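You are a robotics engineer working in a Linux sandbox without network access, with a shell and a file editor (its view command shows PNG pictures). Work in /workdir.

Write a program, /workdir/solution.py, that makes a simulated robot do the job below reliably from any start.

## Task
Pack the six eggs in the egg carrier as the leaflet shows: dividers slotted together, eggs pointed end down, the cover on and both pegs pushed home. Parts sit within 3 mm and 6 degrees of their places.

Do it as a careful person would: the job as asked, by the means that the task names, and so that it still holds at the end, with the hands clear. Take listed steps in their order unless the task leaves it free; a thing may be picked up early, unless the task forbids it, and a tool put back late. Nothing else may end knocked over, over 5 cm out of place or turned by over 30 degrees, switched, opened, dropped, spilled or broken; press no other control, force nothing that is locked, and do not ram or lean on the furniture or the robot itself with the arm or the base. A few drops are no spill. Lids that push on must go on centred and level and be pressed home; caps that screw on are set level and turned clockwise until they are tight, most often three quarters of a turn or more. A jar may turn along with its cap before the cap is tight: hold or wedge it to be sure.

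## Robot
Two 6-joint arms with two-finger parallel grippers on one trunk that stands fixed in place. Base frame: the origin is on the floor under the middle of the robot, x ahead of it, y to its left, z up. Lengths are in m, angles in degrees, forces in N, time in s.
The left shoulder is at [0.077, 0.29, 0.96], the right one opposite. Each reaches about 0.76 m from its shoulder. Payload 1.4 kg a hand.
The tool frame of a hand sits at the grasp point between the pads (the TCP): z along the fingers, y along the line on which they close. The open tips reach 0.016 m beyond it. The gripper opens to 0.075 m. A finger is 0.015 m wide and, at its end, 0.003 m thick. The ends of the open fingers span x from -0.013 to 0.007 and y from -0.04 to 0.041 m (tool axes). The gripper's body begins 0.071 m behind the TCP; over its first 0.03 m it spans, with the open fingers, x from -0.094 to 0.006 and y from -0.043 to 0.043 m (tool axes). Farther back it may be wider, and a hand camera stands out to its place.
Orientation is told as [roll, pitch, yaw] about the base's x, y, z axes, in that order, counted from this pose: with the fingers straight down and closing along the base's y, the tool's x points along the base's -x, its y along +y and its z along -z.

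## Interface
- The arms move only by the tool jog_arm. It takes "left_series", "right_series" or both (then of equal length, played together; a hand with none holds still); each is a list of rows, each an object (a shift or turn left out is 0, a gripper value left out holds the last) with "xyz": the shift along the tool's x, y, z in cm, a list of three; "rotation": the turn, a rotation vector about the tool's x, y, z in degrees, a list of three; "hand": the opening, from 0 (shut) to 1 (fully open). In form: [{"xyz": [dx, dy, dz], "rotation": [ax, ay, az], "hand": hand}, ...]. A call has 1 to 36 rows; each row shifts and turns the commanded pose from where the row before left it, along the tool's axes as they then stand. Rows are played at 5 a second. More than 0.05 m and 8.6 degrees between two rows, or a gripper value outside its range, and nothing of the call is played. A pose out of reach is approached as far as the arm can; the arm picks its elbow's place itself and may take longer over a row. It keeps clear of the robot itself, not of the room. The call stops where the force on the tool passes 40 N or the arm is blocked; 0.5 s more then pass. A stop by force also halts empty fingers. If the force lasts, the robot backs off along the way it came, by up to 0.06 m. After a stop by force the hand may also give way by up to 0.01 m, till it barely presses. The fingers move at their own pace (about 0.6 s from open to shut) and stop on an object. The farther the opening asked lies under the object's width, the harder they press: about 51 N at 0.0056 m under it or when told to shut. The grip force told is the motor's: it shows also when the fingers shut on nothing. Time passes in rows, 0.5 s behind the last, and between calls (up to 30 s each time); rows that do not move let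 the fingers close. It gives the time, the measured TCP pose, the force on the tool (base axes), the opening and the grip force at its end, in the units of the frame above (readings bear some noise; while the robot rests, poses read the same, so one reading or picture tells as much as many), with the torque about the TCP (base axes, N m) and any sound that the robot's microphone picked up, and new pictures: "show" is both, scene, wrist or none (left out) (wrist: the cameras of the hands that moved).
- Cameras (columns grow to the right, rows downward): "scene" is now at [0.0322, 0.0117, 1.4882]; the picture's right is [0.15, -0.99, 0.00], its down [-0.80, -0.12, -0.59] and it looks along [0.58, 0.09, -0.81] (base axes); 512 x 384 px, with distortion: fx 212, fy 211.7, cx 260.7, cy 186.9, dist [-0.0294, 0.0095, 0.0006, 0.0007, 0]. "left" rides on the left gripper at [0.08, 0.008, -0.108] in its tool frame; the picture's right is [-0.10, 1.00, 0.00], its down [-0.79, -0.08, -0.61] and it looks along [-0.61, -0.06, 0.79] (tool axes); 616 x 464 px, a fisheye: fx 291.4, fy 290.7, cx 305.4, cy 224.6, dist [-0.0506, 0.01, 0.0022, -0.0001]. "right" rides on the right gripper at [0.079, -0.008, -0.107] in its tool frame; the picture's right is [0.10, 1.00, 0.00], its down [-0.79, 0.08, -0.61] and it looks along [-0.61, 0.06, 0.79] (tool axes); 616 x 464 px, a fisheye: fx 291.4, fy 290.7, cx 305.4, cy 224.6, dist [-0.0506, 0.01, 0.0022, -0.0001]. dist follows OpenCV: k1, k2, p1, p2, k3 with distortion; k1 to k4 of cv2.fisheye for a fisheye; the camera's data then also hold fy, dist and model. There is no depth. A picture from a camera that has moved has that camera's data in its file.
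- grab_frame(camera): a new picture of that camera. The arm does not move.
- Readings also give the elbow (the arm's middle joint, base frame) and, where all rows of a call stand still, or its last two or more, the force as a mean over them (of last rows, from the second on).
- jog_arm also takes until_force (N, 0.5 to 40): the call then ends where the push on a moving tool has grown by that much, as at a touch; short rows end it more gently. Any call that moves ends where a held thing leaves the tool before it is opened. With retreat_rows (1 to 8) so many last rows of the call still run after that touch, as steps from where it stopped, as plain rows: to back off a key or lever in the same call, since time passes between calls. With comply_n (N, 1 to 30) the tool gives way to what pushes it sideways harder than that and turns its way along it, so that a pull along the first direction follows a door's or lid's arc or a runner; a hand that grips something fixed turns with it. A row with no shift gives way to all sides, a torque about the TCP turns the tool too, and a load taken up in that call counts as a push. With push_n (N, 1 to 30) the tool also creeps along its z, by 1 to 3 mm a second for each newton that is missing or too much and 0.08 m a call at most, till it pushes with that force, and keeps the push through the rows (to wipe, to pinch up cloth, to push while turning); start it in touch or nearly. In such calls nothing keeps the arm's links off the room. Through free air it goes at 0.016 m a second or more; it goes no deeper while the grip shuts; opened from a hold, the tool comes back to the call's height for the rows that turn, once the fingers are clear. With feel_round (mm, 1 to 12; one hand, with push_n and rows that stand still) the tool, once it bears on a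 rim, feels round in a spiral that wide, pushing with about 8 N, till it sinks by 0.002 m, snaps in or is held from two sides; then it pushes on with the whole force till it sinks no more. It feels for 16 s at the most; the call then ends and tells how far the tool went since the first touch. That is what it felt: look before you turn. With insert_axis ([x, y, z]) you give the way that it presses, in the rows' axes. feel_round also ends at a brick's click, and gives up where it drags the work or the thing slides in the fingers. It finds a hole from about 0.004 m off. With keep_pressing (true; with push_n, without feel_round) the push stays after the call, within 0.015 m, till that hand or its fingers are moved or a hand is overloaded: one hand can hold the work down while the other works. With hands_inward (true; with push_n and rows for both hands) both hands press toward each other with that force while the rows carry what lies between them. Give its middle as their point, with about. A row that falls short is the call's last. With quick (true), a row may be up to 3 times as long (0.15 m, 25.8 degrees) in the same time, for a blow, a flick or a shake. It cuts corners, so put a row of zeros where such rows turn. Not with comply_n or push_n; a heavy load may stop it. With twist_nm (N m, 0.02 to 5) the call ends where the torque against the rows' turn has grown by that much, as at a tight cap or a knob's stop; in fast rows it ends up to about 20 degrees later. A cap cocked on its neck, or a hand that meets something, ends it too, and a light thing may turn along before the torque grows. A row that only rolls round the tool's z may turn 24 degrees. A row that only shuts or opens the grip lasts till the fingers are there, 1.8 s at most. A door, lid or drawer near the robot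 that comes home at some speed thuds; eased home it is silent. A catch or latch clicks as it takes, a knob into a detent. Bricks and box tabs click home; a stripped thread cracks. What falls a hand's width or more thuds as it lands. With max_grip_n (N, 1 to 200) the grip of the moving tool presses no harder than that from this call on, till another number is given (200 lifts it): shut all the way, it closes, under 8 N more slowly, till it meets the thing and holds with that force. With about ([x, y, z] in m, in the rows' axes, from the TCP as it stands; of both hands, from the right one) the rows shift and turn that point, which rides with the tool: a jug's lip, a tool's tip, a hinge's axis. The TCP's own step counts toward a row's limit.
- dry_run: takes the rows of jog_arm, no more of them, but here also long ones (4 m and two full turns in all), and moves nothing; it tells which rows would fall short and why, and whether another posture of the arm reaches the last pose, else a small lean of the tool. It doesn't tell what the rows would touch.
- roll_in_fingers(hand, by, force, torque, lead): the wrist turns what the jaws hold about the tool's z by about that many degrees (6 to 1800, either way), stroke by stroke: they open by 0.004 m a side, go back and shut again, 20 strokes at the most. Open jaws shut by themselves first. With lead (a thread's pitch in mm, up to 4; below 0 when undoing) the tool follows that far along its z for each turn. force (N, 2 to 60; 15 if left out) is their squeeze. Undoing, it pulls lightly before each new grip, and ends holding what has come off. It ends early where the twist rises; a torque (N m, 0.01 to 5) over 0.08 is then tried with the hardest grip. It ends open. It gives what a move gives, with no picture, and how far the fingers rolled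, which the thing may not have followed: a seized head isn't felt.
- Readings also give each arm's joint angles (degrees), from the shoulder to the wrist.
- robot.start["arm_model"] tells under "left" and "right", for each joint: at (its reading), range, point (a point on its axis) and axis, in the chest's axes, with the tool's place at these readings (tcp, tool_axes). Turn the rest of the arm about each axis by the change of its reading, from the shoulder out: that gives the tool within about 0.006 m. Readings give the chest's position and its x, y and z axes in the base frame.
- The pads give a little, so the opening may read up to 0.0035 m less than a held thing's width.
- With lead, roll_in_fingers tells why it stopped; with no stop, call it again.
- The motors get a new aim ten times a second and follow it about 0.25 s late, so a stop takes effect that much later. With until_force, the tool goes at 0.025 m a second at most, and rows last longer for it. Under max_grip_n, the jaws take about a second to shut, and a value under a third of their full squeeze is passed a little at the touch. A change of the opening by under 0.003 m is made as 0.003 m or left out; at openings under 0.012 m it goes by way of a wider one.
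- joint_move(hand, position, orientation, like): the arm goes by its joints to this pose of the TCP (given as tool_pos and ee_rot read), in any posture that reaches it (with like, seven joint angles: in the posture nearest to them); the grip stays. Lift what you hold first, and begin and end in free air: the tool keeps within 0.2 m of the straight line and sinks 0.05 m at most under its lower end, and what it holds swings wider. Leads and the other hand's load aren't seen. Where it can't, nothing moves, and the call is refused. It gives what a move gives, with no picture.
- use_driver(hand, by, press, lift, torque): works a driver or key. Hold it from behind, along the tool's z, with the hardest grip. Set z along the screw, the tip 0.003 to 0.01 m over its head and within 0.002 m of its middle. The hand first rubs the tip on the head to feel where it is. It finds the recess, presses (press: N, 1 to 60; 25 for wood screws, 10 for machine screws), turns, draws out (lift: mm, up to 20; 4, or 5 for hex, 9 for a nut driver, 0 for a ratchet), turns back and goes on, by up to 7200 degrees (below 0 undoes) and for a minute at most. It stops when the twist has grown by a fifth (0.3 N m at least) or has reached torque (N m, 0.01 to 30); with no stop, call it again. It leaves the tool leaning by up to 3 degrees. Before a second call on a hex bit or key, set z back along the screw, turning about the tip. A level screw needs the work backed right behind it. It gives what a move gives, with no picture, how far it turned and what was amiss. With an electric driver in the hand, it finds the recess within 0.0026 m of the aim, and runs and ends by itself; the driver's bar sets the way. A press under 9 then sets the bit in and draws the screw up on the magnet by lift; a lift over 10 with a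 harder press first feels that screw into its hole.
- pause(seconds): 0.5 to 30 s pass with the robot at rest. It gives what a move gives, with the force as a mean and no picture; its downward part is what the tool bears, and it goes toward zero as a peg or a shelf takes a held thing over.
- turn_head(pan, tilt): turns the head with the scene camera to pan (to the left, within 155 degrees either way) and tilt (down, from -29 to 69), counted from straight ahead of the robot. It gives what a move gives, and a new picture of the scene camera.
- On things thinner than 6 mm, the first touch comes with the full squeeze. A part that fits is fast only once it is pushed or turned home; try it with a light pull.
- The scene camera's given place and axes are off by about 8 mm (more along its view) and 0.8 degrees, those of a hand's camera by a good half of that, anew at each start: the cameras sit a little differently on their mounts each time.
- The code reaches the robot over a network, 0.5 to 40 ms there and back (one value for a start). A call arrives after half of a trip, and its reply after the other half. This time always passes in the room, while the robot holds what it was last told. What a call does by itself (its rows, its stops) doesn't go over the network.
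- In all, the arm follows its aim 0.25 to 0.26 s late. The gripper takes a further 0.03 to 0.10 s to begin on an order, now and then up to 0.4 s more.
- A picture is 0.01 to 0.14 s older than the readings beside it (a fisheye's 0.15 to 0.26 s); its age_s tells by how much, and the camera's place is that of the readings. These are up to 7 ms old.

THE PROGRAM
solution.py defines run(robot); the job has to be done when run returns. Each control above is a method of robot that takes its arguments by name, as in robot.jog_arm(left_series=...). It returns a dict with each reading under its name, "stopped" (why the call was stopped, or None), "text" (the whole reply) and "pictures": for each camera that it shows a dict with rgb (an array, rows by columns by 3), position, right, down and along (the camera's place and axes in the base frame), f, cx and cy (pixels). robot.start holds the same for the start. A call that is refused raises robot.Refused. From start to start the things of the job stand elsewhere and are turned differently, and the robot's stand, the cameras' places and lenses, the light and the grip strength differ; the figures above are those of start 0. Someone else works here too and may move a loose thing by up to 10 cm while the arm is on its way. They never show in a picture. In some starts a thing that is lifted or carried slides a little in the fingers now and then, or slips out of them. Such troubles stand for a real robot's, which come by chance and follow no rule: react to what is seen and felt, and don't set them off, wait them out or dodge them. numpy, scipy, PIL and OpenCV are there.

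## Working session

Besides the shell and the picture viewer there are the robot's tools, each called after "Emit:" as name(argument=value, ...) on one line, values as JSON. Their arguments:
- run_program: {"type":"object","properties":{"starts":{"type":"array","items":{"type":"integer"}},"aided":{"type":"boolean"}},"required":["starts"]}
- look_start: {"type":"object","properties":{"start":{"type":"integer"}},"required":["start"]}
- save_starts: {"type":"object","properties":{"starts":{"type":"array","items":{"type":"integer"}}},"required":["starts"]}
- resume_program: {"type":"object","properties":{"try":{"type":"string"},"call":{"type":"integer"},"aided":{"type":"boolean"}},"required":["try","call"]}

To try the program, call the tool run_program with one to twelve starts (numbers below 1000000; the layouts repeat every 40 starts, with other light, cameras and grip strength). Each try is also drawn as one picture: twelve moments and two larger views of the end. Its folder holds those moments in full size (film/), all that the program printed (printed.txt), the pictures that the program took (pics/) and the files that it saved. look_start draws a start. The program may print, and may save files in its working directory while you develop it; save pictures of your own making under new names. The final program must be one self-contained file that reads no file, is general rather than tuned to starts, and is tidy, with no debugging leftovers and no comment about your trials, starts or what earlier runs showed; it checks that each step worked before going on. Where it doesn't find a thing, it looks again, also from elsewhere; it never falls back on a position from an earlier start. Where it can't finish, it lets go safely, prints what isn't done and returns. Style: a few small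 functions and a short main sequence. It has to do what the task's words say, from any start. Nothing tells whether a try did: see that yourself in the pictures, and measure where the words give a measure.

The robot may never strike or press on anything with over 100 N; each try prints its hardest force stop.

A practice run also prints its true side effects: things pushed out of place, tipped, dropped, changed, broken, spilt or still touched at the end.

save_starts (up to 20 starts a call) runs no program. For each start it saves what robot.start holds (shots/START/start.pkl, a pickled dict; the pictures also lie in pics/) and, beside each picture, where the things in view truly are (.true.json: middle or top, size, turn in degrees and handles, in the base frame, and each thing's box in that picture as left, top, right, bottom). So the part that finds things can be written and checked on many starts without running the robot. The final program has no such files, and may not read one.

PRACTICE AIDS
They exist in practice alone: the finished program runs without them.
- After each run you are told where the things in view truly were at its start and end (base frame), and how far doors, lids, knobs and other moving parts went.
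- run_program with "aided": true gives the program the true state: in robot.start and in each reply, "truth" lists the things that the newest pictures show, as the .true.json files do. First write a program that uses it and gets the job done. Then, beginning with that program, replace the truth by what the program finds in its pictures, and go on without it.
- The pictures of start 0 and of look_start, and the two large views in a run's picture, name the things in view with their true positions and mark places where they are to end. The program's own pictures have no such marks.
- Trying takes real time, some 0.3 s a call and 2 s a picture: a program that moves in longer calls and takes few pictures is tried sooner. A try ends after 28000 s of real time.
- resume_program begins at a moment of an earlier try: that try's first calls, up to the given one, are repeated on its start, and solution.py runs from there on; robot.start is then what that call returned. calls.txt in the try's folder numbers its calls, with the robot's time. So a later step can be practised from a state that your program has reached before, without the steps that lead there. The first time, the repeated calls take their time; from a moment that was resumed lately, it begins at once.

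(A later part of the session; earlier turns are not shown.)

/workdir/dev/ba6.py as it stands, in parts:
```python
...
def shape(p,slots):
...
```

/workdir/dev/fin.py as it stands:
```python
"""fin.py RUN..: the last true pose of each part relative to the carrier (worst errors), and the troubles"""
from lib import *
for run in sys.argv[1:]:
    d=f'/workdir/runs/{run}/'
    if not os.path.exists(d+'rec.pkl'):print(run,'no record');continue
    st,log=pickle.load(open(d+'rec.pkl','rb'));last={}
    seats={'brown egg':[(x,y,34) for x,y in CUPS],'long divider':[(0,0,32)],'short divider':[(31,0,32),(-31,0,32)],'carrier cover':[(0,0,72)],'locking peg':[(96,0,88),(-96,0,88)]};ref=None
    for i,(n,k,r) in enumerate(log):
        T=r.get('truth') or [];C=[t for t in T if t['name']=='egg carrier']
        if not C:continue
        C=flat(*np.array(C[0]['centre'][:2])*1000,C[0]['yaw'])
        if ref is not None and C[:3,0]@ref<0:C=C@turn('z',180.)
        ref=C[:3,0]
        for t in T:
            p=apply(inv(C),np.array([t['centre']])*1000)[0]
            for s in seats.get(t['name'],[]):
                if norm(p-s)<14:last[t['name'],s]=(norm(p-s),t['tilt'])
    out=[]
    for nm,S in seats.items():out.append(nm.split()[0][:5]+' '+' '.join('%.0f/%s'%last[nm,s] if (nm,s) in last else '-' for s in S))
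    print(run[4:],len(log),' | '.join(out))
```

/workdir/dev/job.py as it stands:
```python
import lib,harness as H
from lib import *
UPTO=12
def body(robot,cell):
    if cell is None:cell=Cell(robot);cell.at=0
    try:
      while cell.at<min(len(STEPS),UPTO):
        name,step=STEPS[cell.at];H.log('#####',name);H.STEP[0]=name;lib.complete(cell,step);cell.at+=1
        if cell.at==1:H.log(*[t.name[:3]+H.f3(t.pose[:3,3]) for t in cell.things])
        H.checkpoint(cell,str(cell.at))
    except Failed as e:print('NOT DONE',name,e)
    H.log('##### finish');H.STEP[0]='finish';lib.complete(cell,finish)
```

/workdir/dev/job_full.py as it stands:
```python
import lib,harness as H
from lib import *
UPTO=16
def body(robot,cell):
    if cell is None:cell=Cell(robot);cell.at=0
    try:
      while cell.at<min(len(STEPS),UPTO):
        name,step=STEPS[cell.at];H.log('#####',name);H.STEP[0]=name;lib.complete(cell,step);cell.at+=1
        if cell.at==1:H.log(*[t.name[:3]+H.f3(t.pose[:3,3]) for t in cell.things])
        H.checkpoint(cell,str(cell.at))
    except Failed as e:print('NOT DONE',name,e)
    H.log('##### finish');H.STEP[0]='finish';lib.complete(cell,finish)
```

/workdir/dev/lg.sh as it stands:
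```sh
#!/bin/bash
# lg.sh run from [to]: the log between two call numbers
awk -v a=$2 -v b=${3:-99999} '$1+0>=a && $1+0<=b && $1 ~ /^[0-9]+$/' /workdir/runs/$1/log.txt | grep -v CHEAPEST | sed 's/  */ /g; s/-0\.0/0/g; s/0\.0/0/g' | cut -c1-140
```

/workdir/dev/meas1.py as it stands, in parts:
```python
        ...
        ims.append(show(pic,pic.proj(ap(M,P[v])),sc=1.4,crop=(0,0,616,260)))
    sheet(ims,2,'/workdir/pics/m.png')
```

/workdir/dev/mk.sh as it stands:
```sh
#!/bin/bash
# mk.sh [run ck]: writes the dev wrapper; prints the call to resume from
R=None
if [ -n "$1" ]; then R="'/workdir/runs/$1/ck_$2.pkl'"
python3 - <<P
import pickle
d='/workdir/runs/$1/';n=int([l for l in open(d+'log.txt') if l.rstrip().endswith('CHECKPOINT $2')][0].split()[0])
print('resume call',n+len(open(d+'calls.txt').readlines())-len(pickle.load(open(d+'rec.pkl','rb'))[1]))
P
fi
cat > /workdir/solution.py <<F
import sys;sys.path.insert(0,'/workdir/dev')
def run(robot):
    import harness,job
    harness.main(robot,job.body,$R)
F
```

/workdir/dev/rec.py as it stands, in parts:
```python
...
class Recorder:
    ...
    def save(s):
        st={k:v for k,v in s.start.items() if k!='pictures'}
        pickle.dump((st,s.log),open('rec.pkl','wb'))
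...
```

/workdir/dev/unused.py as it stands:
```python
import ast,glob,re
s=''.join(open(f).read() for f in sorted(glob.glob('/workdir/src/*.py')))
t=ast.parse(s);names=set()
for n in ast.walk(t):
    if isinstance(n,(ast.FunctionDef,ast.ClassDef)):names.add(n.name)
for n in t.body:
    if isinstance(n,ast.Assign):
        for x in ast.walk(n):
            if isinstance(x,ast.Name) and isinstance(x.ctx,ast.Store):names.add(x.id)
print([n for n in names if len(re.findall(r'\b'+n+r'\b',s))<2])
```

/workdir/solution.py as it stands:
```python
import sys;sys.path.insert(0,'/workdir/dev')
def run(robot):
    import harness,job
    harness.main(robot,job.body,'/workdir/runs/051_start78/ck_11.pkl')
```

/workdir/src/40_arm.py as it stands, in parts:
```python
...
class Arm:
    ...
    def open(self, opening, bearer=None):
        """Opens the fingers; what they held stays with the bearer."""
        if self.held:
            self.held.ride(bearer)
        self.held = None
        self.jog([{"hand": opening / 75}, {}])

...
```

```bash
cd /workdir; dev/lg.sh 052_start78 0 | head -60; python3 dev/fin.py 052_start78; dev/mk.sh 051_start78 9
```

```text
 0 ##### standing the eggs upright
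 2 travel r [282.1 135.7 900.1] q [ 71. 45. 64. 70. -14. 107.]
 4 see r carrier 0.88 moved [1.4 4.0 1.7 0.4 -0.2 0.2]
 6 travel r [260 -320 990] q [ -4. -13. 114. 71. 0. 6.]
 7 travel l [324.8 94.0 878.3] q [-50. 31. 92. 63. 10. -39.]
 9 see l carrier 0.86 moved [1.3 -4.2 1.6 -0.6 0.2 -0.8]
 9 LEANING [np.float64(10.8)]
 9 APPROACH egg
 10 travel l [298.9 84.2 849.4] q [-45. 15. 118. 31. 1. 1.]
 12 see l egg 0.86 moved [2.0 -0.6 0 0.3 0.4 -0.1]
 19 slide l 7 calls way [2.9 -3.7 -24.7] err [-0.2 0.2 -0.7 0.3 0.2 0] lead [-1.0 -1.2 1.3]
 21 see l egg 0.80 moved [-0.6 -0.5 0.1 -0.1 0 0]
 26 slide l 5 calls way [1.1 -2.2 -20.9] err [0.1 0.1 0.1 0 0.1 0] lead [-2.9 0.5 -0.4]
 28 see l egg 0.68 moved [-0.4 0.3 0.1 0 0 0]
 30 shut l 41.7
 33 slide l 3 calls way [0 0 18.0] err [0.6 -0.1 -0.1 0.1 0.1 0.1] lead [0.6 -1.3 5.0]
 33 PUT
 34 carry l 1 calls err [0 1.9 -4.8 1.0 0.6 0.8]
 36 see l carrier 0.95 moved [0.8 -0.6 0.2 -0.1 0 0.4]
 36 see l egg 0.81 moved [0.6 -0.9 -0.5 -0.1 0 0]
 36 => egg [-60.1 31.7 48.8] ypr [150.5 0.6 -1.1] grip [10.4 2.4 48.5] F [1.7 -1.0 -0.5]
 45 slide l 9 calls way [0.2 -1.0 -10] err [0.8 -0.1 1.4 -0.1 0.1 0.1] lead [-0.8 -1.6 3.6]
 47 see l carrier 0.92 moved [-0.4 0 -0.3 0 0 -0.1]
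 47 => egg [-62.9 30 41.1] ypr [150.1 -0.1 0] grip [10.4 2.4 48.5] F [-1.6 0.7 -0.7]
 59 slide l 12 calls way [-1.2 0.5 -23.0] err [0.4 -0.2 0.3 0 -0.1 -0.1] lead [0.9 -1.7 4.1]
 61 see l carrier 0.82 moved [-0.5 0.1 0.2 0.1 -0.1 0]
 61 => egg [-62.4 29.9 18.2] ypr [149.9 -0.1 0] grip [10.4 2.5 48.5] F [-0.2 0.1 -0.9]
 71 slide l 10 calls way [-1.2 0.2 -12.2] err [0.6 -0.9 -0.2 -0.3 -0.1 0] lead [-4.4 3.9 0.7]
 73 see l carrier 0.74 moved [-0.3 0.3 0 0 0 0]
 73 => egg [-63.5 30.1 5.9] ypr [149.9 -0.3 0.3] grip [10.4 2.5 48.5] F [1.4 -1.0 0.6]
 82 slide l 7 calls way [0 0 45.0] err [0 0 0 0.1 0.2 0.1] lead [-0.7 -1.3 4.4]
 82 APPROVE egg
 84 see l carrier 0.79 moved [0.7 -0.8 -0.1 -0.1 0.1 -0.1]
 84 see l egg 0.80 moved [-1.4 0.8 0.9 0 0 0]
 84 => egg [-62.9 30.5 5.6] ypr [150.1 -0.3 0.3] F [0.6 -0.2 -0.7]
 85 travel l [260 420 990] q [ 31. -12. 112. 67. -4. -29.]
 87 travel r [284.4 135.3 873.6] q [ 71. 45. 68. 65. -14. 107.]
 89 see r carrier 0.90 moved [-1.5 5.0 -1.8 0.7 -0.1 0.6]
 91 travel r [260 -320 990] q [ -4. -13. 114. 71. 1. 6.]
 92 travel l [324.9 94.0 878.1] q [-50. 31. 92. 63. 10. -39.]
 94 see l carrier 0.86 moved [1.3 -3.9 1.7 -0.5 0.1 -0.8]
 94 LEANING []
 94 CHECKPOINT 12
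 94 ##### finish
 95 travel l [260 420 990] q [ 31. -12. 112. 67. -4. -29.]
start78 95 brown 0/1 1/3 0/0 1/1 0/0 1/3 | long 0/0 | short 1/0 1/0 | carri - | locki - -
resume call 960
```

Emit:
resume_program(try="051_start78", call=960, aided=true)

```text
start 78: the program ran to its end; ended at 1507 s after 475 calls; force stops 0; side effects: none; picture: runs/053_start78/film.png
truly, at the start (base frame, m): egg carrier middle [0.51, 0.234, 0.791], turned -138.0 degrees; long divider middle [0.46, 0.49, 0.76], turned -90.0 degrees; short divider middle [0.51, 0.49, 0.76], turned -90.0 degrees; short divider middle [0.56, 0.49, 0.76], turned -90.0 degrees; brown egg middle [0.297, -0.025, 0.774], turned -90.0 degrees; brown egg middle [0.489, 0.05, 0.768], turned -159.0 degrees; brown egg middle [0.297, -0.1, 0.774], turned -90.0 degrees; brown egg middle [0.372, -0.1, 0.774], turned -90.0 degrees; brown egg middle [0.297, -0.175, 0.774], turned -90.0 degrees; brown egg middle [0.372, -0.175, 0.774], turned -90.0 degrees; carrier cover middle [0.326, 0.528, 0.768], turned -79.0 degrees; locking peg middle [0.599, 0.007, 0.75], turned -72.0 degrees; locking peg middle [0.478, -0.171, 0.75], turned 16.0 degrees
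truly, at the end (base frame, m): egg carrier middle [0.336, 0.139, 0.791], turned -90.0 degrees; long divider middle [0.336, 0.139, 0.772], turned 90.0 degrees; short divider middle [0.336, 0.17, 0.772], turned 180.0 degrees; short divider middle [0.335, 0.108, 0.772], turned 0.0 degrees; brown egg middle [0.367, 0.201, 0.774], turned -56.0 degrees; brown egg middle [0.305, 0.077, 0.774], turned -124.0 degrees; brown egg middle [0.305, 0.201, 0.774], turned -144.0 degrees; brown egg middle [0.305, 0.139, 0.774], turned -34.0 degrees; brown egg middle [0.367, 0.139, 0.774], turned -136.0 degrees; brown egg middle [0.367, 0.077, 0.774], turned -16.0 degrees; carrier cover middle [0.326, 0.528, 0.768], turned -79.0 degrees; locking peg middle [0.599, 0.007, 0.75], turned -72.0 degrees; locking peg middle [0.478, -0.171, 0.75], turned 16.0 degrees
26 slide noted [41.7 36.3] [-0.0 0.0 -20.9]
101 turn egg 84
311 leaning [6.1, 7.2]
cpu 62
```

```bash
cd /workdir; python3 dev/fin.py 053_start78; dev/lg.sh 053_start78 0 | grep -v -E "slide|see|travel" | head -70; dev/lg.sh 053_start78 18 100 | head -50
```

```text
start78 475 brown 0/1 0/0 0/0 0/1 0/0 0/1 | long 0/0 | short 1/0 0/0 | carri - | locki - -
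 0 ##### egg 5 of 6
 0 APPROACH egg
 22 shut r 41.7
 25 PUT
 53 carry r 28 calls err [-0.4 1.5 -1.3 -0.3 0.1 0.2] lo [-1.9 -1.7 -4.5] hi [2.2 1.7 5.8]
 55 => egg [-57.6 -31.7 53.0] ypr [-14.9 0.2 -0.2] grip [16.4 0.2 61.5] F [0.3 0.1 -1.1]
 65 => egg [-60.7 -29.7 38.7] ypr [-14.7 -0.1 -0.2] grip [16.4 0.2 61.5] F [0.6 1.0 0.2]
 79 => egg [-62.8 -31.3 16.0] ypr [-15.2 0.3 0.2] grip [16.3 0.3 61.5] F [0.4 1.3 -1.2]
 90 => egg [-59.8 -31.8 5.2] ypr [-15.0 -0.4 0.1] grip [16.3 0.4 61.5] F [0.8 0.3 -0.8]
 99 APPROVE egg
 101 => egg [-59.5 -30.5 4.6] ypr [-15.0 -0.2 0.3] F [0.3 -0.8 -0.9]
 101 CHECKPOINT 10
 101 ##### egg 6 of 6
 101 TURN_EGG 84
 101 APPROACH egg
 130 shut l 41.7
 133 PUT_BACK
 157 carry l 24 calls err [-0.6 1.3 -3.1 0.7 0.3 -0.1] lo [-0.8 -1.3 -2.9] hi [1.9 2.7 4.1]
 190 FALLEN 0.87 [298.7 -18.3 776.0] tilt 30 to 62 true [0.299, 022, 0.775] 33 145.0
 190 APPROACH egg
 237 shut l 41.7
 240 PUT
 257 carry l 17 calls err [0.2 -0.5 0.1 0 0.1 0.1] lo [-2.3 -1.9 -1.5] hi [2.7 1.2 5.2]
 259 => egg [-62.9 28.7 51.0] ypr [8.4 -0.7 0.2] grip [5.3 -0.8 44.8] F [1.0 -1.0 -0.9]
 271 => egg [-61.3 30.8 38.2] ypr [7.4 -0.1 -0.1] grip [5.3 -0.8 44.8] F [-0.3 0.4 -0.7]
 279 => egg [-61.7 30.4 16.9] ypr [7.5 0.2 0] grip [5.6 -0.7 45.5] F [-0.1 -0.6 0.7]
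 290 => egg [-62.2 30 5.8] ypr [7.6 0.1 -0.1] grip [5.6 -0.6 45.5] F [1.2 0 0.8]
 299 APPROVE egg
 301 => egg [-62.3 28.8 5.0] ypr [7.9 0.4 -0.2] F [-0.7 -0.1 -0.5]
 301 CHECKPOINT 11
 301 ##### standing the eggs upright
 311 LEANING [np.float64(6.1), np.float64(7.2)]
 311 APPROACH egg
 334 shut r 40.8
 337 PUT
 338 carry r 1 calls err [-0.7 -1.4 -2.0 0 0.4 0.1]
 340 => egg [-66.6 29.8 54.8] ypr [-0.4 0.9 0.2] grip [-1.6 -3.7 53.3] F [2.1 1.4 -0.8]
 353 => egg [-61.7 31.4 39.2] ypr [0.2 0 0.1] grip [-1.6 -3.7 53.3] F [0.1 1.2 -0.6]
 367 => egg [-62.1 32.1 18.9] ypr [0.1 -0.1 0.1] grip [-1.5 -3.7 53.3] F [1.9 1.4 -1.3]
 377 => egg [-61.9 30.4 6.7] ypr [-0.1 -0.2 0] grip [-1.6 -3.7 53.3] F [1.2 0.8 1.2]
 386 APPROVE egg
 388 => egg [-62.1 30.4 6.9] ypr [-0.2 -0.2 0] F [0.1 0.8 -0.9]
 388 APPROACH egg
 415 shut l 41.7
 418 PUT
 419 carry l 1 calls err [0.8 0.8 -3.5 0.1 -0.1 0.4]
 421 => egg [-58.3 -30.1 46.6] ypr [-21.6 -0.8 0.4] grip [3.8 3.5 48.5] F [-0.9 1.2 -1.3]
 427 => egg [-62.4 -30.9 39.1] ypr [-22.7 -0.1 0.1] grip [3.8 3.5 48.5] F [-0.6 0.5 -0.3]
 441 => egg [-63.4 -31.6 18.6] ypr [-22.5 0.1 -0.2] grip [3.8 3.6 48.5] F [0.4 -1.1 -0.8]
 453 => egg [-62.3 -30.1 6.6] ypr [-22.7 0.2 0.2] grip [3.8 3.6 48.5] F [-0.8 -0.9 1.4]
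 462 APPROVE egg
 464 => egg [-62.4 -30.1 6.3] ypr [-22.7 0.3 0.3] F [0.1 0 -0.3]
 474 LEANING []
 474 CHECKPOINT 12
 474 ##### finish
 18 slide r 5 calls way [3.1 -2.4 -20.3] err [0.1 -0.1 -0.1 0 -0.1 0.1] lead [-1.3 -3.1 -3.6]
 20 see r egg 0.83 moved [-0.3 0 0 -0.1 0 0]
 22 shut r 41.7
 25 slide r 3 calls way [0 0 18.0] err [0 -0.3 -0.1 0 0 -0.1] lead [1.8 -0.4 2.7]
 25 PUT
 53 carry r 28 calls err [-0.4 1.5 -1.3 -0.3 0.1 0.2] lo [-1.9 -1.7 -4.5] hi [2.2 1.7 5.8]
 55 see r carrier 0.85 moved [0.6 -0.8 -0.8 0 0.1 0.1]
 55 see r egg 0.66 moved [1.9 1.9 -0.6 0 -0.1 0]
 55 => egg [-57.6 -31.7 53.0] ypr [-14.9 0.2 -0.2] grip [16.4 0.2 61.5] F [0.3 0.1 -1.1]
 63 slide r 8 calls way [-0.6 -4.5 -14.0] err [0.1 -0.1 -0.4 0.1 -0.1 0] lead [1.9 -1.2 0.6]
 65 see r carrier 0.81 moved [1.7 -1.2 -0.2 0 0.1 -0.3]
 65 => egg [-60.7 -29.7 38.7] ypr [-14.7 -0.1 -0.2] grip [16.4 0.2 61.5] F [0.6 1.0 0.2]
 77 slide r 12 calls way [1.3 -1.1 -20.7] err [0.4 -0.8 -1.4 -0.2 0.1 -0.3] lead [0.4 -0.3 2.0]
 79 see r carrier 0.83 moved [-0.5 0.4 0.1 0 -0.2 0]
 79 => egg [-62.8 -31.3 16.0] ypr [-15.2 0.3 0.2] grip [16.3 0.3 61.5] F [0.4 1.3 -1.2]
 88 slide r 9 calls way [-0.6 0.5 -10.1] err [0.5 1.2 -0.9 0.3 -0.1 0] lead [-2.9 -7.3 -3.9]
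 90 see r carrier 0.83 moved [-0.3 -0.6 -0.2 -0.1 -0.1 0]
 90 => egg [-59.8 -31.8 5.2] ypr [-15.0 -0.4 0.1] grip [16.3 0.4 61.5] F [0.8 0.3 -0.8]
 99 slide r 7 calls way [0 0 45.0] err [-0.2 0.5 -1.2 0 0 0.1] lead [0 0 2.0]
 99 APPROVE egg
```

```bash
cd /workdir; cp dev/job_full.py dev/job.py; cat src/*.py > solution.py; cp -r src dev/src_054; python3 -c "import solution; print(len(solution.STEPS))"; python3 dev/unused.py; wc solution.py; cat dev/fin.py; df -h /workdir | tail -1
```

```text
16
[]
 1867 11836 92122 solution.py
"""fin.py RUN..: the last true pose of each part relative to the carrier (worst errors), and the troubles"""
from lib import *
for run in sys.argv[1:]:
    d=f'/workdir/runs/{run}/'
    if not os.path.exists(d+'rec.pkl'):print(run,'no record');continue
    st,log=pickle.load(open(d+'rec.pkl','rb'));last={}
    seats={'brown egg':[(x,y,34) for x,y in CUPS],'long divider':[(0,0,32)],'short divider':[(31,0,32),(-31,0,32)],'carrier cover':[(0,0,72)],'locking peg':[(96,0,88),(-96,0,88)]};ref=None
    for i,(n,k,r) in enumerate(log):
        T=r.get('truth') or [];C=[t for t in T if t['name']=='egg carrier']
        if not C:continue
        C=flat(*np.array(C[0]['centre'][:2])*1000,C[0]['yaw'])
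        if ref is not None and C[:3,0]@ref<0:C=C@turn('z',180.)
        ref=C[:3,0]
        for t in T:
            p=apply(inv(C),np.array([t['centre']])*1000)[0]
            for s in seats.get(t['name'],[]):
                if norm(p-s)<14:last[t['name'],s]=(norm(p-s),t['tilt'])
    out=[]
    for nm,S in seats.items():out.append(nm.split()[0][:5]+' '+' '.join('%.0f/%s'%last[nm,s] if (nm,s) in last else '-' for s in S))
    print(run[4:],len(log),' | '.join(out))
/dev/vda        252G  5.2G   76G   7% /
```

Emit:
run_program(starts=[80,81,82,83,84,85,86,96,97,100,101,102])

```text
start 80: the program ran to its end; ended at 1763 s after 1855 calls; force stops 0; side effects: none; picture: runs/054_start80/film.png
truly, at the start (base frame, m): egg carrier middle [0.507, 0.103, 0.791], turned 50.0 degrees; long divider middle [0.56, 0.39, 0.76], turned -90.0 degrees; short divider middle [0.61, 0.39, 0.76], turned -90.0 degrees; short divider middle [0.66, 0.39, 0.76], turned -90.0 degrees; brown egg middle [0.397, -0.125, 0.774], turned -90.0 degrees; brown egg middle [0.472, -0.125, 0.774], turned -90.0 degrees; brown egg middle [0.397, -0.2, 0.774], turned -90.0 degrees; brown egg middle [0.472, -0.2, 0.774], turned -90.0 degrees; brown egg middle [0.397, -0.275, 0.774], turned -90.0 degrees; brown egg middle [0.472, -0.275, 0.774], turned -90.0 degrees; carrier cover middle [0.416, 0.412, 0.768], turned -94.0 degrees; locking peg middle [0.74, -0.022, 0.75], turned -47.0 degrees; locking peg middle [0.579, -0.261, 0.75], turned -110.0 degrees
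truly, at the end (base frame, m): egg carrier middle [0.334, 0.036, 0.791], turned 90.0 degrees; carrier cover middle [0.335, 0.035, 0.812], turned 90.0 degrees; locking peg middle [0.333, 0.132, 0.828], turned 90.0 degrees; locking peg middle [0.334, -0.06, 0.828], turned -90.0 degrees

start 81: the program ran to its end; ended at 1515 s after 1595 calls; force stops 0; side effects: none; picture: runs/054_start81/film.png
truly, at the start (base frame, m): egg carrier middle [0.532, 0.185, 0.791], turned -123.0 degrees; long divider middle [0.51, 0.49, 0.76], turned -90.0 degrees; short divider middle [0.56, 0.49, 0.76], turned -90.0 degrees; short divider middle [0.61, 0.49, 0.76], turned -90.0 degrees; brown egg middle [0.348, -0.025, 0.774], turned -90.0 degrees; brown egg middle [0.534, -0.038, 0.768], turned 23.0 degrees; brown egg middle [0.348, -0.1, 0.774], turned -90.0 degrees; brown egg middle [0.423, -0.1, 0.774], turned -90.0 degrees; brown egg middle [0.412, -0.252, 0.768], turned -151.0 degrees; brown egg middle [0.422, -0.175, 0.774], turned -90.0 degrees; carrier cover middle [0.389, 0.484, 0.768], turned 80.0 degrees; locking peg middle [0.617, -0.01, 0.75], turned 119.0 degrees; locking peg middle [0.517, -0.19, 0.75], turned -58.0 degrees
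truly, at the end (base frame, m): egg carrier middle [0.336, 0.136, 0.791], turned -90.0 degrees; carrier cover middle [0.336, 0.136, 0.812], turned -90.0 degrees; locking peg middle [0.335, 0.232, 0.828], turned 90.0 degrees; locking peg middle [0.337, 0.039, 0.828], turned -90.0 degrees

start 82: the program ran to its end; ended at 1440 s after 1486 calls; force stops 0; side effects: none; picture: runs/054_start82/film.png
truly, at the start (base frame, m): egg carrier middle [0.479, 0.166, 0.791], turned -172.0 degrees; long divider middle [0.46, 0.44, 0.76], turned -90.0 degrees; short divider middle [0.51, 0.44, 0.76], turned -90.0 degrees; short divider middle [0.56, 0.44, 0.76], turned -90.0 degrees; brown egg middle [0.297, -0.075, 0.774], turned -90.0 degrees; brown egg middle [0.517, 0.012, 0.768], turned 145.0 degrees; brown egg middle [0.297, -0.15, 0.774], turned -90.0 degrees; brown egg middle [0.372, -0.15, 0.774], turned -90.0 degrees; brown egg middle [0.297, -0.225, 0.774], turned -90.0 degrees; brown egg middle [0.372, -0.225, 0.774], turned -90.0 degrees; carrier cover middle [0.319, 0.429, 0.768], turned -111.0 degrees; locking peg middle [0.496, -0.078, 0.75], turned 77.0 degrees; locking peg middle [0.475, -0.248, 0.75], turned -75.0 degrees; leaflet middle [0.742, 0.047, 0.873], turned -98.0 degrees
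truly, at the end (base frame, m): egg carrier middle [0.335, 0.091, 0.791], turned 91.0 degrees; carrier cover middle [0.335, 0.092, 0.812], turned 91.0 degrees; locking peg middle [0.334, 0.187, 0.828], turned 91.0 degrees; locking peg middle [0.335, -0.005, 0.828], turned -89.0 degrees

start 83: the program ran to its end; ended at 1393 s after 1422 calls; force stops 0; side effects: none; picture: runs/054_start83/film.png
truly, at the start (base frame, m): egg carrier middle [0.399, -0.029, 0.791], turned -21.0 degrees; long divider middle [0.46, 0.29, 0.76], turned -90.0 degrees; short divider middle [0.51, 0.29, 0.76], turned -90.0 degrees; short divider middle [0.56, 0.29, 0.76], turned -90.0 degrees; brown egg middle [0.297, -0.225, 0.774], turned -90.0 degrees; brown egg middle [0.372, -0.225, 0.774], turned -90.0 degrees; brown egg middle [0.297, -0.3, 0.774], turned -90.0 degrees; brown egg middle [0.372, -0.3, 0.774], turned -90.0 degrees; brown egg middle [0.297, -0.375, 0.774], turned -90.0 degrees; brown egg middle [0.372, -0.375, 0.774], turned -90.0 degrees; carrier cover middle [0.315, 0.404, 0.768], turned -104.0 degrees; locking peg middle [0.587, -0.15, 0.75], turned 50.0 degrees; locking peg middle [0.448, -0.393, 0.75], turned -95.0 degrees
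truly, at the end (base frame, m): egg carrier middle [0.333, 0.002, 0.791], turned -90.0 degrees; carrier cover middle [0.333, 0.002, 0.812], turned 90.0 degrees; locking peg middle [0.333, 0.098, 0.828], turned 90.0 degrees; locking peg middle [0.333, -0.095, 0.828], turned -90.0 degrees

start 84: the program ran to its end; ended at 1728 s after 1740 calls; force stops 0; side effects: none; picture: runs/054_start84/film.png
truly, at the start (base frame, m): egg carrier middle [0.553, 0.156, 0.791], turned -52.0 degrees; long divider middle [0.56, 0.44, 0.76], turned -90.0 degrees; short divider middle [0.61, 0.44, 0.76], turned -90.0 degrees; short divider middle [0.66, 0.44, 0.76], turned -90.0 degrees; brown egg middle [0.397, -0.075, 0.774], turned -90.0 degrees; brown egg middle [0.472, -0.075, 0.774], turned -90.0 degrees; brown egg middle [0.397, -0.15, 0.774], turned -90.0 degrees; brown egg middle [0.472, -0.15, 0.774], turned -90.0 degrees; brown egg middle [0.397, -0.225, 0.774], turned -90.0 degrees; brown egg middle [0.472, -0.225, 0.774], turned -90.0 degrees; carrier cover middle [0.411, 0.432, 0.768], turned 85.0 degrees; locking peg middle [0.653, -0.041, 0.75], turned -86.0 degrees; locking peg middle [0.614, -0.177, 0.75], turned -70.0 degrees
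truly, at the end (base frame, m): egg carrier middle [0.336, 0.09, 0.791], turned -91.0 degrees; carrier cover middle [0.335, 0.09, 0.812], turned -91.0 degrees; locking peg middle [0.336, 0.186, 0.828], turned 90.0 degrees; locking peg middle [0.335, -0.006, 0.828], turned -90.0 degrees

start 85: the program ran to its end; ended at 1488 s after 1542 calls; force stops 0; side effects: none; picture: runs/054_start85/film.png
truly, at the start (base frame, m): egg carrier middle [0.494, 0.03, 0.791], turned 169.0 degrees; long divider middle [0.56, 0.34, 0.76], turned -90.0 degrees; short divider middle [0.61, 0.34, 0.76], turned -90.0 degrees; short divider middle [0.66, 0.34, 0.76], turned -90.0 degrees; brown egg middle [0.397, -0.175, 0.774], turned -90.0 degrees; brown egg middle [0.472, -0.175, 0.774], turned -90.0 degrees; brown egg middle [0.397, -0.25, 0.774], turned -90.0 degrees; brown egg middle [0.472, -0.25, 0.774], turned -90.0 degrees; brown egg middle [0.56, -0.407, 0.768], turned 106.0 degrees; brown egg middle [0.472, -0.325, 0.774], turned -90.0 degrees; carrier cover middle [0.443, 0.294, 0.768], turned -93.0 degrees; locking peg middle [0.543, -0.101, 0.75], turned 73.0 degrees; locking peg middle [0.588, -0.234, 0.75], turned -88.0 degrees
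truly, at the end (base frame, m): egg carrier middle [0.337, 0.005, 0.791], turned 90.0 degrees; carrier cover middle [0.339, 0.005, 0.812], turned 90.0 degrees; locking peg middle [0.337, 0.101, 0.828], turned 90.0 degrees; locking peg middle [0.337, -0.091, 0.828], turned -90.0 degrees

start 86: the program ran to its end; ended at 1567 s after 1616 calls; force stops 0; side effects: none; picture: runs/054_start86/film.png
truly, at the start (base frame, m): egg carrier middle [0.554, 0.059, 0.791], turned -145.0 degrees; long divider middle [0.56, 0.39, 0.76], turned -90.0 degrees; short divider middle [0.61, 0.39, 0.76], turned -90.0 degrees; short divider middle [0.66, 0.39, 0.76], turned -90.0 degrees; brown egg middle [0.397, -0.125, 0.774], turned -90.0 degrees; brown egg middle [0.472, -0.125, 0.774], turned -90.0 degrees; brown egg middle [0.397, -0.2, 0.774], turned -90.0 degrees; brown egg middle [0.472, -0.2, 0.774], turned -90.0 degrees; brown egg middle [0.397, -0.275, 0.774], turned -90.0 degrees; brown egg middle [0.472, -0.275, 0.774], turned -90.0 degrees; carrier cover middle [0.437, 0.427, 0.768], turned -100.0 degrees; locking peg middle [0.563, -0.133, 0.75], turned -105.0 degrees; locking peg middle [0.564, -0.266, 0.75], turned 135.0 degrees
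truly, at the end (base frame, m): egg carrier middle [0.335, 0.029, 0.791], turned -91.0 degrees; carrier cover middle [0.334, 0.03, 0.812], turned 90.0 degrees; locking peg middle [0.335, 0.125, 0.828], turned 89.0 degrees; locking peg middle [0.334, -0.067, 0.828], turned -91.0 degrees

start 96: the program ran to its end; ended at 1602 s after 1644 calls; force stops 1, the hardest at 42 N; side effects: none; picture: runs/054_start96/film.png
truly, at the start (base frame, m): egg carrier middle [0.485, 0.181, 0.791], turned 35.0 degrees; long divider middle [0.46, 0.49, 0.76], turned -90.0 degrees; short divider middle [0.51, 0.49, 0.76], turned -90.0 degrees; short divider middle [0.56, 0.49, 0.76], turned -90.0 degrees; brown egg middle [0.298, -0.025, 0.774], turned -90.0 degrees; brown egg middle [0.373, -0.025, 0.774], turned -90.0 degrees; brown egg middle [0.298, -0.1, 0.774], turned -90.0 degrees; brown egg middle [0.373, -0.1, 0.774], turned -90.0 degrees; brown egg middle [0.297, -0.175, 0.774], turned -90.0 degrees; brown egg middle [0.372, -0.175, 0.774], turned -90.0 degrees; carrier cover middle [0.328, 0.497, 0.768], turned 100.0 degrees; locking peg middle [0.472, -0.008, 0.75], turned -97.0 degrees; locking peg middle [0.546, -0.077, 0.75], turned -72.0 degrees; leaflet middle [0.759, 0.192, 0.873], turned -87.0 degrees
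truly, at the end (base frame, m): egg carrier middle [0.34, 0.13, 0.791], turned 90.0 degrees; brown egg middle [0.372, 0.192, 0.774], turned -56.0 degrees; brown egg middle [0.31, 0.192, 0.774], turned -11.0 degrees; brown egg middle [0.309, 0.068, 0.774], turned -124.0 degrees; carrier cover middle [0.341, 0.13, 0.812], turned -90.0 degrees; locking peg middle [0.339, 0.034, 0.828], turned -90.0 degrees; locking peg middle [0.319, 0.334, 0.747], turned -101.0 degrees
Not done: peg 2 of 2, checking the pegs (the peg or its place is out of reach).

start 97: the program ran to its end; ended at 1642 s after 1604 calls; force stops 0; side effects: none; picture: runs/054_start97/film.png
truly, at the start (base frame, m): egg carrier middle [0.455, -0.003, 0.791], turned -118.0 degrees; long divider middle [0.46, 0.29, 0.76], turned -90.0 degrees; short divider middle [0.51, 0.29, 0.76], turned -90.0 degrees; short divider middle [0.56, 0.29, 0.76], turned -90.0 degrees; brown egg middle [0.297, -0.225, 0.774], turned -90.0 degrees; brown egg middle [0.372, -0.225, 0.774], turned -90.0 degrees; brown egg middle [0.297, -0.3, 0.774], turned -90.0 degrees; brown egg middle [0.372, -0.3, 0.774], turned -90.0 degrees; brown egg middle [0.297, -0.375, 0.774], turned -90.0 degrees; brown egg middle [0.372, -0.375, 0.774], turned -90.0 degrees; carrier cover middle [0.322, 0.315, 0.768], turned 98.0 degrees; locking peg middle [0.522, -0.245, 0.75], turned -117.0 degrees; locking peg middle [0.53, -0.327, 0.75], turned -161.0 degrees
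truly, at the end (base frame, m): egg carrier middle [0.339, -0.002, 0.791], turned -91.0 degrees; carrier cover middle [0.34, -0.002, 0.812], turned 89.0 degrees; locking peg middle [0.337, -0.098, 0.828], turned -91.0 degrees; locking peg middle [0.339, 0.094, 0.828], turned 89.0 degrees

start 100: the program ran to its end; ended at 1504 s after 1533 calls; force stops 0; side effects: none; picture: runs/054_start100/film.png
truly, at the start (base frame, m): egg carrier middle [0.57, 0.043, 0.791], turned -164.0 degrees; long divider middle [0.56, 0.34, 0.76], turned -90.0 degrees; short divider middle [0.61, 0.34, 0.76], turned -90.0 degrees; short divider middle [0.66, 0.34, 0.76], turned -90.0 degrees; brown egg middle [0.397, -0.175, 0.774], turned -90.0 degrees; brown egg middle [0.472, -0.175, 0.774], turned -90.0 degrees; brown egg middle [0.397, -0.25, 0.774], turned -90.0 degrees; brown egg middle [0.472, -0.25, 0.774], turned -90.0 degrees; brown egg middle [0.397, -0.325, 0.774], turned -90.0 degrees; brown egg middle [0.472, -0.325, 0.774], turned -90.0 degrees; carrier cover middle [0.408, 0.288, 0.768], turned -90.0 degrees; locking peg middle [0.702, -0.106, 0.75], turned 158.0 degrees; locking peg middle [0.554, -0.212, 0.75], turned -70.0 degrees
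truly, at the end (base frame, m): egg carrier middle [0.337, -0.001, 0.791], turned -91.0 degrees; carrier cover middle [0.336, 0.0, 0.812], turned -91.0 degrees; locking peg middle [0.338, 0.095, 0.828], turned 89.0 degrees; locking peg middle [0.336, -0.097, 0.828], turned -91.0 degrees

start 101: the program ran to its end; ended at 1491 s after 1510 calls; force stops 0; side effects: none; picture: runs/054_start101/film.png
truly, at the start (base frame, m): egg carrier middle [0.572, 0.038, 0.791], turned -174.0 degrees; long divider middle [0.56, 0.34, 0.76], turned -90.0 degrees; short divider middle [0.61, 0.34, 0.76], turned -90.0 degrees; short divider middle [0.66, 0.34, 0.76], turned -90.0 degrees; brown egg middle [0.397, -0.175, 0.774], turned -90.0 degrees; brown egg middle [0.653, -0.141, 0.768], turned -11.0 degrees; brown egg middle [0.397, -0.25, 0.774], turned -90.0 degrees; brown egg middle [0.472, -0.25, 0.774], turned -90.0 degrees; brown egg middle [0.405, -0.391, 0.768], turned -156.0 degrees; brown egg middle [0.472, -0.325, 0.774], turned -90.0 degrees; carrier cover middle [0.451, 0.295, 0.768], turned -90.0 degrees; locking peg middle [0.539, -0.123, 0.75], turned 90.0 degrees; locking peg middle [0.551, -0.293, 0.75], turned -147.0 degrees
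truly, at the end (base frame, m): egg carrier middle [0.332, 0.003, 0.791], turned 90.0 degrees; carrier cover middle [0.332, 0.002, 0.812], turned -90.0 degrees; locking peg middle [0.332, 0.099, 0.828], turned 90.0 degrees; locking peg middle [0.331, -0.093, 0.828], turned -90.0 degrees

start 102: the program ran to its end; ended at 1460 s after 1451 calls; force stops 0; side effects: none; picture: runs/054_start102/film.png
truly, at the start (base frame, m): egg carrier middle [0.358, 0.151, 0.791], turned -139.0 degrees; long divider middle [0.41, 0.44, 0.76], turned -90.0 degrees; short divider middle [0.46, 0.44, 0.76], turned -90.0 degrees; short divider middle [0.51, 0.44, 0.76], turned -90.0 degrees; brown egg middle [0.248, -0.075, 0.774], turned -90.0 degrees; brown egg middle [0.419, -0.053, 0.768], turned 170.0 degrees; brown egg middle [0.248, -0.15, 0.774], turned -90.0 degrees; brown egg middle [0.323, -0.15, 0.774], turned -90.0 degrees; brown egg middle [0.247, -0.225, 0.774], turned -90.0 degrees; brown egg middle [0.322, -0.225, 0.774], turned -90.0 degrees; carrier cover middle [0.293, 0.431, 0.768], turned 80.0 degrees; locking peg middle [0.505, -0.023, 0.75], turned -166.0 degrees; locking peg middle [0.411, -0.219, 0.75], turned 103.0 degrees; leaflet middle [0.708, 0.038, 0.873], turned -84.0 degrees
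truly, at the end (base frame, m): egg carrier middle [0.334, 0.09, 0.791], turned -90.0 degrees; carrier cover middle [0.334, 0.091, 0.812], turned -90.0 degrees; locking peg middle [0.334, 0.186, 0.828], turned 90.0 degrees; locking peg middle [0.334, -0.006, 0.828], turned -90.0 degrees
```

View /workdir/runs/054_start96/film.png

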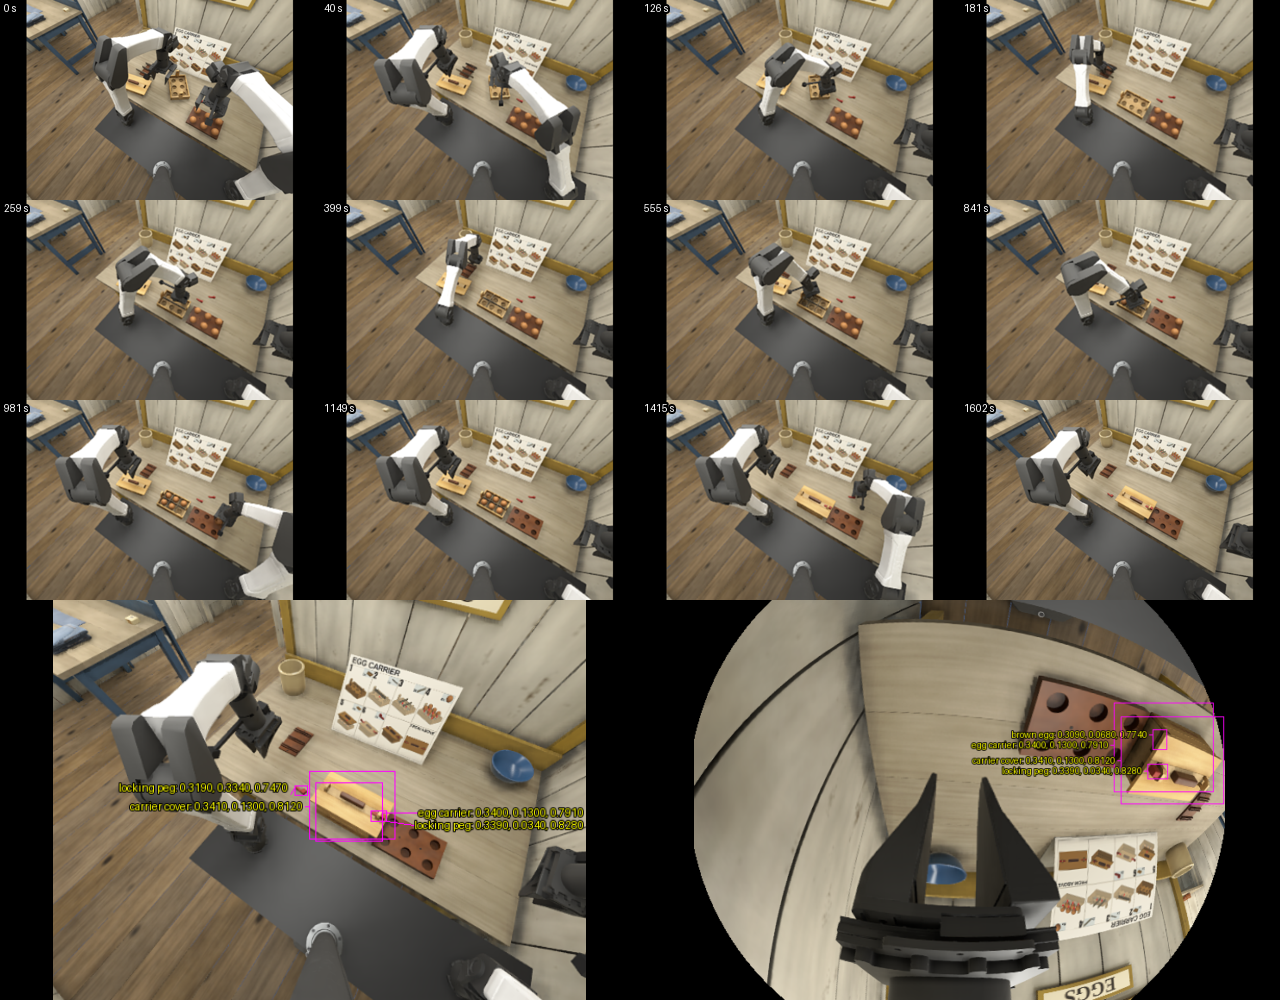

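```bash
cd /workdir; ls runs/054_start96 runs/054_start96/film; ls runs/054_start96/pics | tail -30; grep -n -i -E "stop|left the|slip" runs/054_start96/calls.txt | head; tail -130 runs/054_start96/calls.txt | cut -c1-170 | head -20
```

```text
runs/054_start96:
calls.txt
film
film.png
pics
printed.txt
solution.py

runs/054_start96/film:
00_0s.png
01_40s.png
02_126s.png
03_181s.png
04_259s.png
05_399s.png
06_555s.png
07_841s.png
08_981s.png
09_1149s.png
10_1415s.png
11_1602s.png
833_left.json
833_left.png
836_left.json
836_left.png
845_left.json
845_left.png
856_left.json
856_left.png
866_left.json
866_left.png
897_left.json
897_left.png
904_left.json
904_left.png
913_left.json
913_left.png
924_left.json
924_left.png
935_left.json
935_left.png
938_left.json
938_left.png
946_left.json
946_left.png
959_left.json
959_left.png
967_left.json
967_left.png
973_left.json
973_left.png
1515 1480.0 s pause
1516 1480.0 s grab_frame
1517 1480.9 s jog_arm
1518 1481.6 s jog_arm
1519 1482.4 s jog_arm
1520 1483.1 s jog_arm
1521 1483.8 s jog_arm
1522 1484.5 s jog_arm
1523 1485.2 s jog_arm
1524 1486.0 s jog_arm
1525 1486.7 s jog_arm
1526 1487.4 s jog_arm
1527 1488.1 s jog_arm
1528 1489.2 s pause
1529 1489.2 s grab_frame
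1530 1490.0 s jog_arm
1531 1490.8 s jog_arm
1532 1491.5 s jog_arm
1533 1492.5 s pause
1534 1492.5 s grab_frame
```

```bash
cd /workdir; cat > dev/last.py <<'E'
"""last.py RUN lo hi [cols]: the program's own pictures between two calls, as one sheet"""
import sys,glob,os,numpy as np,cv2
from PIL import Image
run,lo,hi=sys.argv[1],int(sys.argv[2]),int(sys.argv[3]);cols=int(sys.argv[4]) if len(sys.argv)>4 else 5
F=sorted((int(os.path.basename(f).split('_')[0]),f) for f in glob.glob(f'/workdir/runs/{run}/pics/*.png'))
ims=[]
for n,f in F:
    if lo<=n<=hi:
        im=np.array(Image.open(f).convert('RGB'))[0:330,110:500][::-1,::-1];s=1560/cols/390
        im=np.ascontiguousarray(cv2.resize(im,None,fx=s,fy=s,interpolation=cv2.INTER_AREA));cv2.putText(im,os.path.basename(f)[:-4],(3,14),0,.5,(255,255,0));ims.append(im)
h,w=ims[0].shape[:2];W=np.zeros((h*((len(ims)+cols-1)//cols),w*cols,3),np.uint8)
for i,m in enumerate(ims):W[i//cols*h:i//cols*h+h,i%cols*w:i%cols*w+w]=m
Image.fromarray(W).save('/workdir/pics/m.png');print(len(ims))
E
python3 dev/last.py 054_start96 1440 1700 6; tail -150 runs/054_start96/calls.txt | awk '{printf "%s:%s:%s ", $1,$2,substr($4,1,1)}'; cat runs/054_start96/pics/973_left.json | head -c 600
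```

```text
27
1495:1457.2:j 1496:1457.9:j 1497:1458.6:j 1498:1459.3:j 1499:1460.1:j 1500:1460.8:j 1501:1461.5:j 1502:1462.5:p 1503:1462.5:g 1504:1467.0:j 1505:1472.5:j 1506:1473.5:p 1507:1473.5:g 1508:1474.7:j 1509:1475.4:j 1510:1476.1:j 1511:1476.9:j 1512:1477.6:j 1513:1478.3:j 1514:1479.0:j 1515:1480.0:p 1516:1480.0:g 1517:1480.9:j 1518:1481.6:j 1519:1482.4:j 1520:1483.1:j 1521:1483.8:j 1522:1484.5:j 1523:1485.2:j 1524:1486.0:j 1525:1486.7:j 1526:1487.4:j 1527:1488.1:j 1528:1489.2:p 1529:1489.2:g 1530:1490.0:j 1531:1490.8:j 1532:1491.5:j 1533:1492.5:p 1534:1492.5:g 1535:1493.4:j 1536:1496.1:j 1537:1496.8:j 1538:1497.5:j 1539:1498.2:j 1540:1499.0:j 1541:1505.2:j 1542:1506.2:p 1543:1506.2:g 1544:1507.4:j 1545:1508.1:j 1546:1508.9:j 1547:1509.6:j 1548:1510.3:j 1549:1511.0:j 1550:1511.8:j 1551:1512.6:j 1552:1513.3:j 1553:1514.0:j 1554:1515.0:p 1555:1515.0:g 1556:1516.1:j 1557:1516.8:j 1558:1517.5:j 1559:1518.2:j 1560:1518.9:j 1561:1519.7:j 1562:1520.7:p 1563:1520.7:g 1564:1521.7:j 1565:1522.4:j 1566:1523.1:j 1567:1523.8:j 1568:1524.5:j 1569:1525.3:j 1570:1526.0:j 1571:1526.7:j 1572:1527.4:j 1573:1528.4:p 1574:1528.4:g 1575:1529.5:j 1576:1530.2:j 1577:1530.9:j 1578:1531.6:j 1579:1532.3:j 1580:1533.1:j 1581:1533.8:j 1582:1534.5:j 1583:1535.2:j 1584:1536.0:j 1585:1537.0:p 1586:1537.0:g 1587:1538.0:j 1588:1539.1:j 1589:1539.8:j 1590:1540.6:j 1591:1541.3:j 1592:1542.0:j 1593:1542.7:j 1594:1543.5:j 1595:1544.2:j 1596:1545.2:p 1597:1545.2:g 1598:1548.4:j 1599:1549.4:p 1600:1549.4:g 1601:1553.2:j 1602:1554.2:p 1603:1554.2:g 1604:1563.1:j 1605:1564.1:p 1606:1564.1:g 1607:1568.5:j 1608:1569.3:j 1609:1570.0:j 1610:1570.7:j 1611:1571.4:j 1612:1572.2:j 1613:1573.0:j 1614:1573.7:j 1615:1574.4:j 1616:1575.1:j 1617:1575.8:j 1618:1576.6:j 1619:1577.3:j 1620:1578.0:j 1621:1578.7:j 1622:1579.8:j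 1623:1580.5:j 1624:1581.2:j 1625:1581.9:j 1626:1582.9:j 1627:1583.6:j 1628:1584.3:j 1629:1585.0:j 1630:1586.1:j 1631:1586.8:j 1632:1587.6:j 1633:1588.3:j 1634:1589.0:j 1635:1589.8:j 1636:1590.5:j 1637:1591.6:j 1638:1592.3:j 1639:1593.0:j 1640:1593.8:j 1641:1594.5:j 1642:1595.2:j 1643:1596.0:j 1644:1602.3:j {"position": [0.2586, -0.0668, 0.8636], "right": [0.936, 0.3475, 0.0565], "down": [0.1381, -0.5102, 0.8489], "along": [0.3238, -0.7867, -0.5256], "f": 291.4, "cx": 305.4, "cy": 224.6, "fy": 290.7, "dist": [-0.0506, 0.01, 0.0022, -0.0001], "model": "fisheye", "age_s": 0.171}
```

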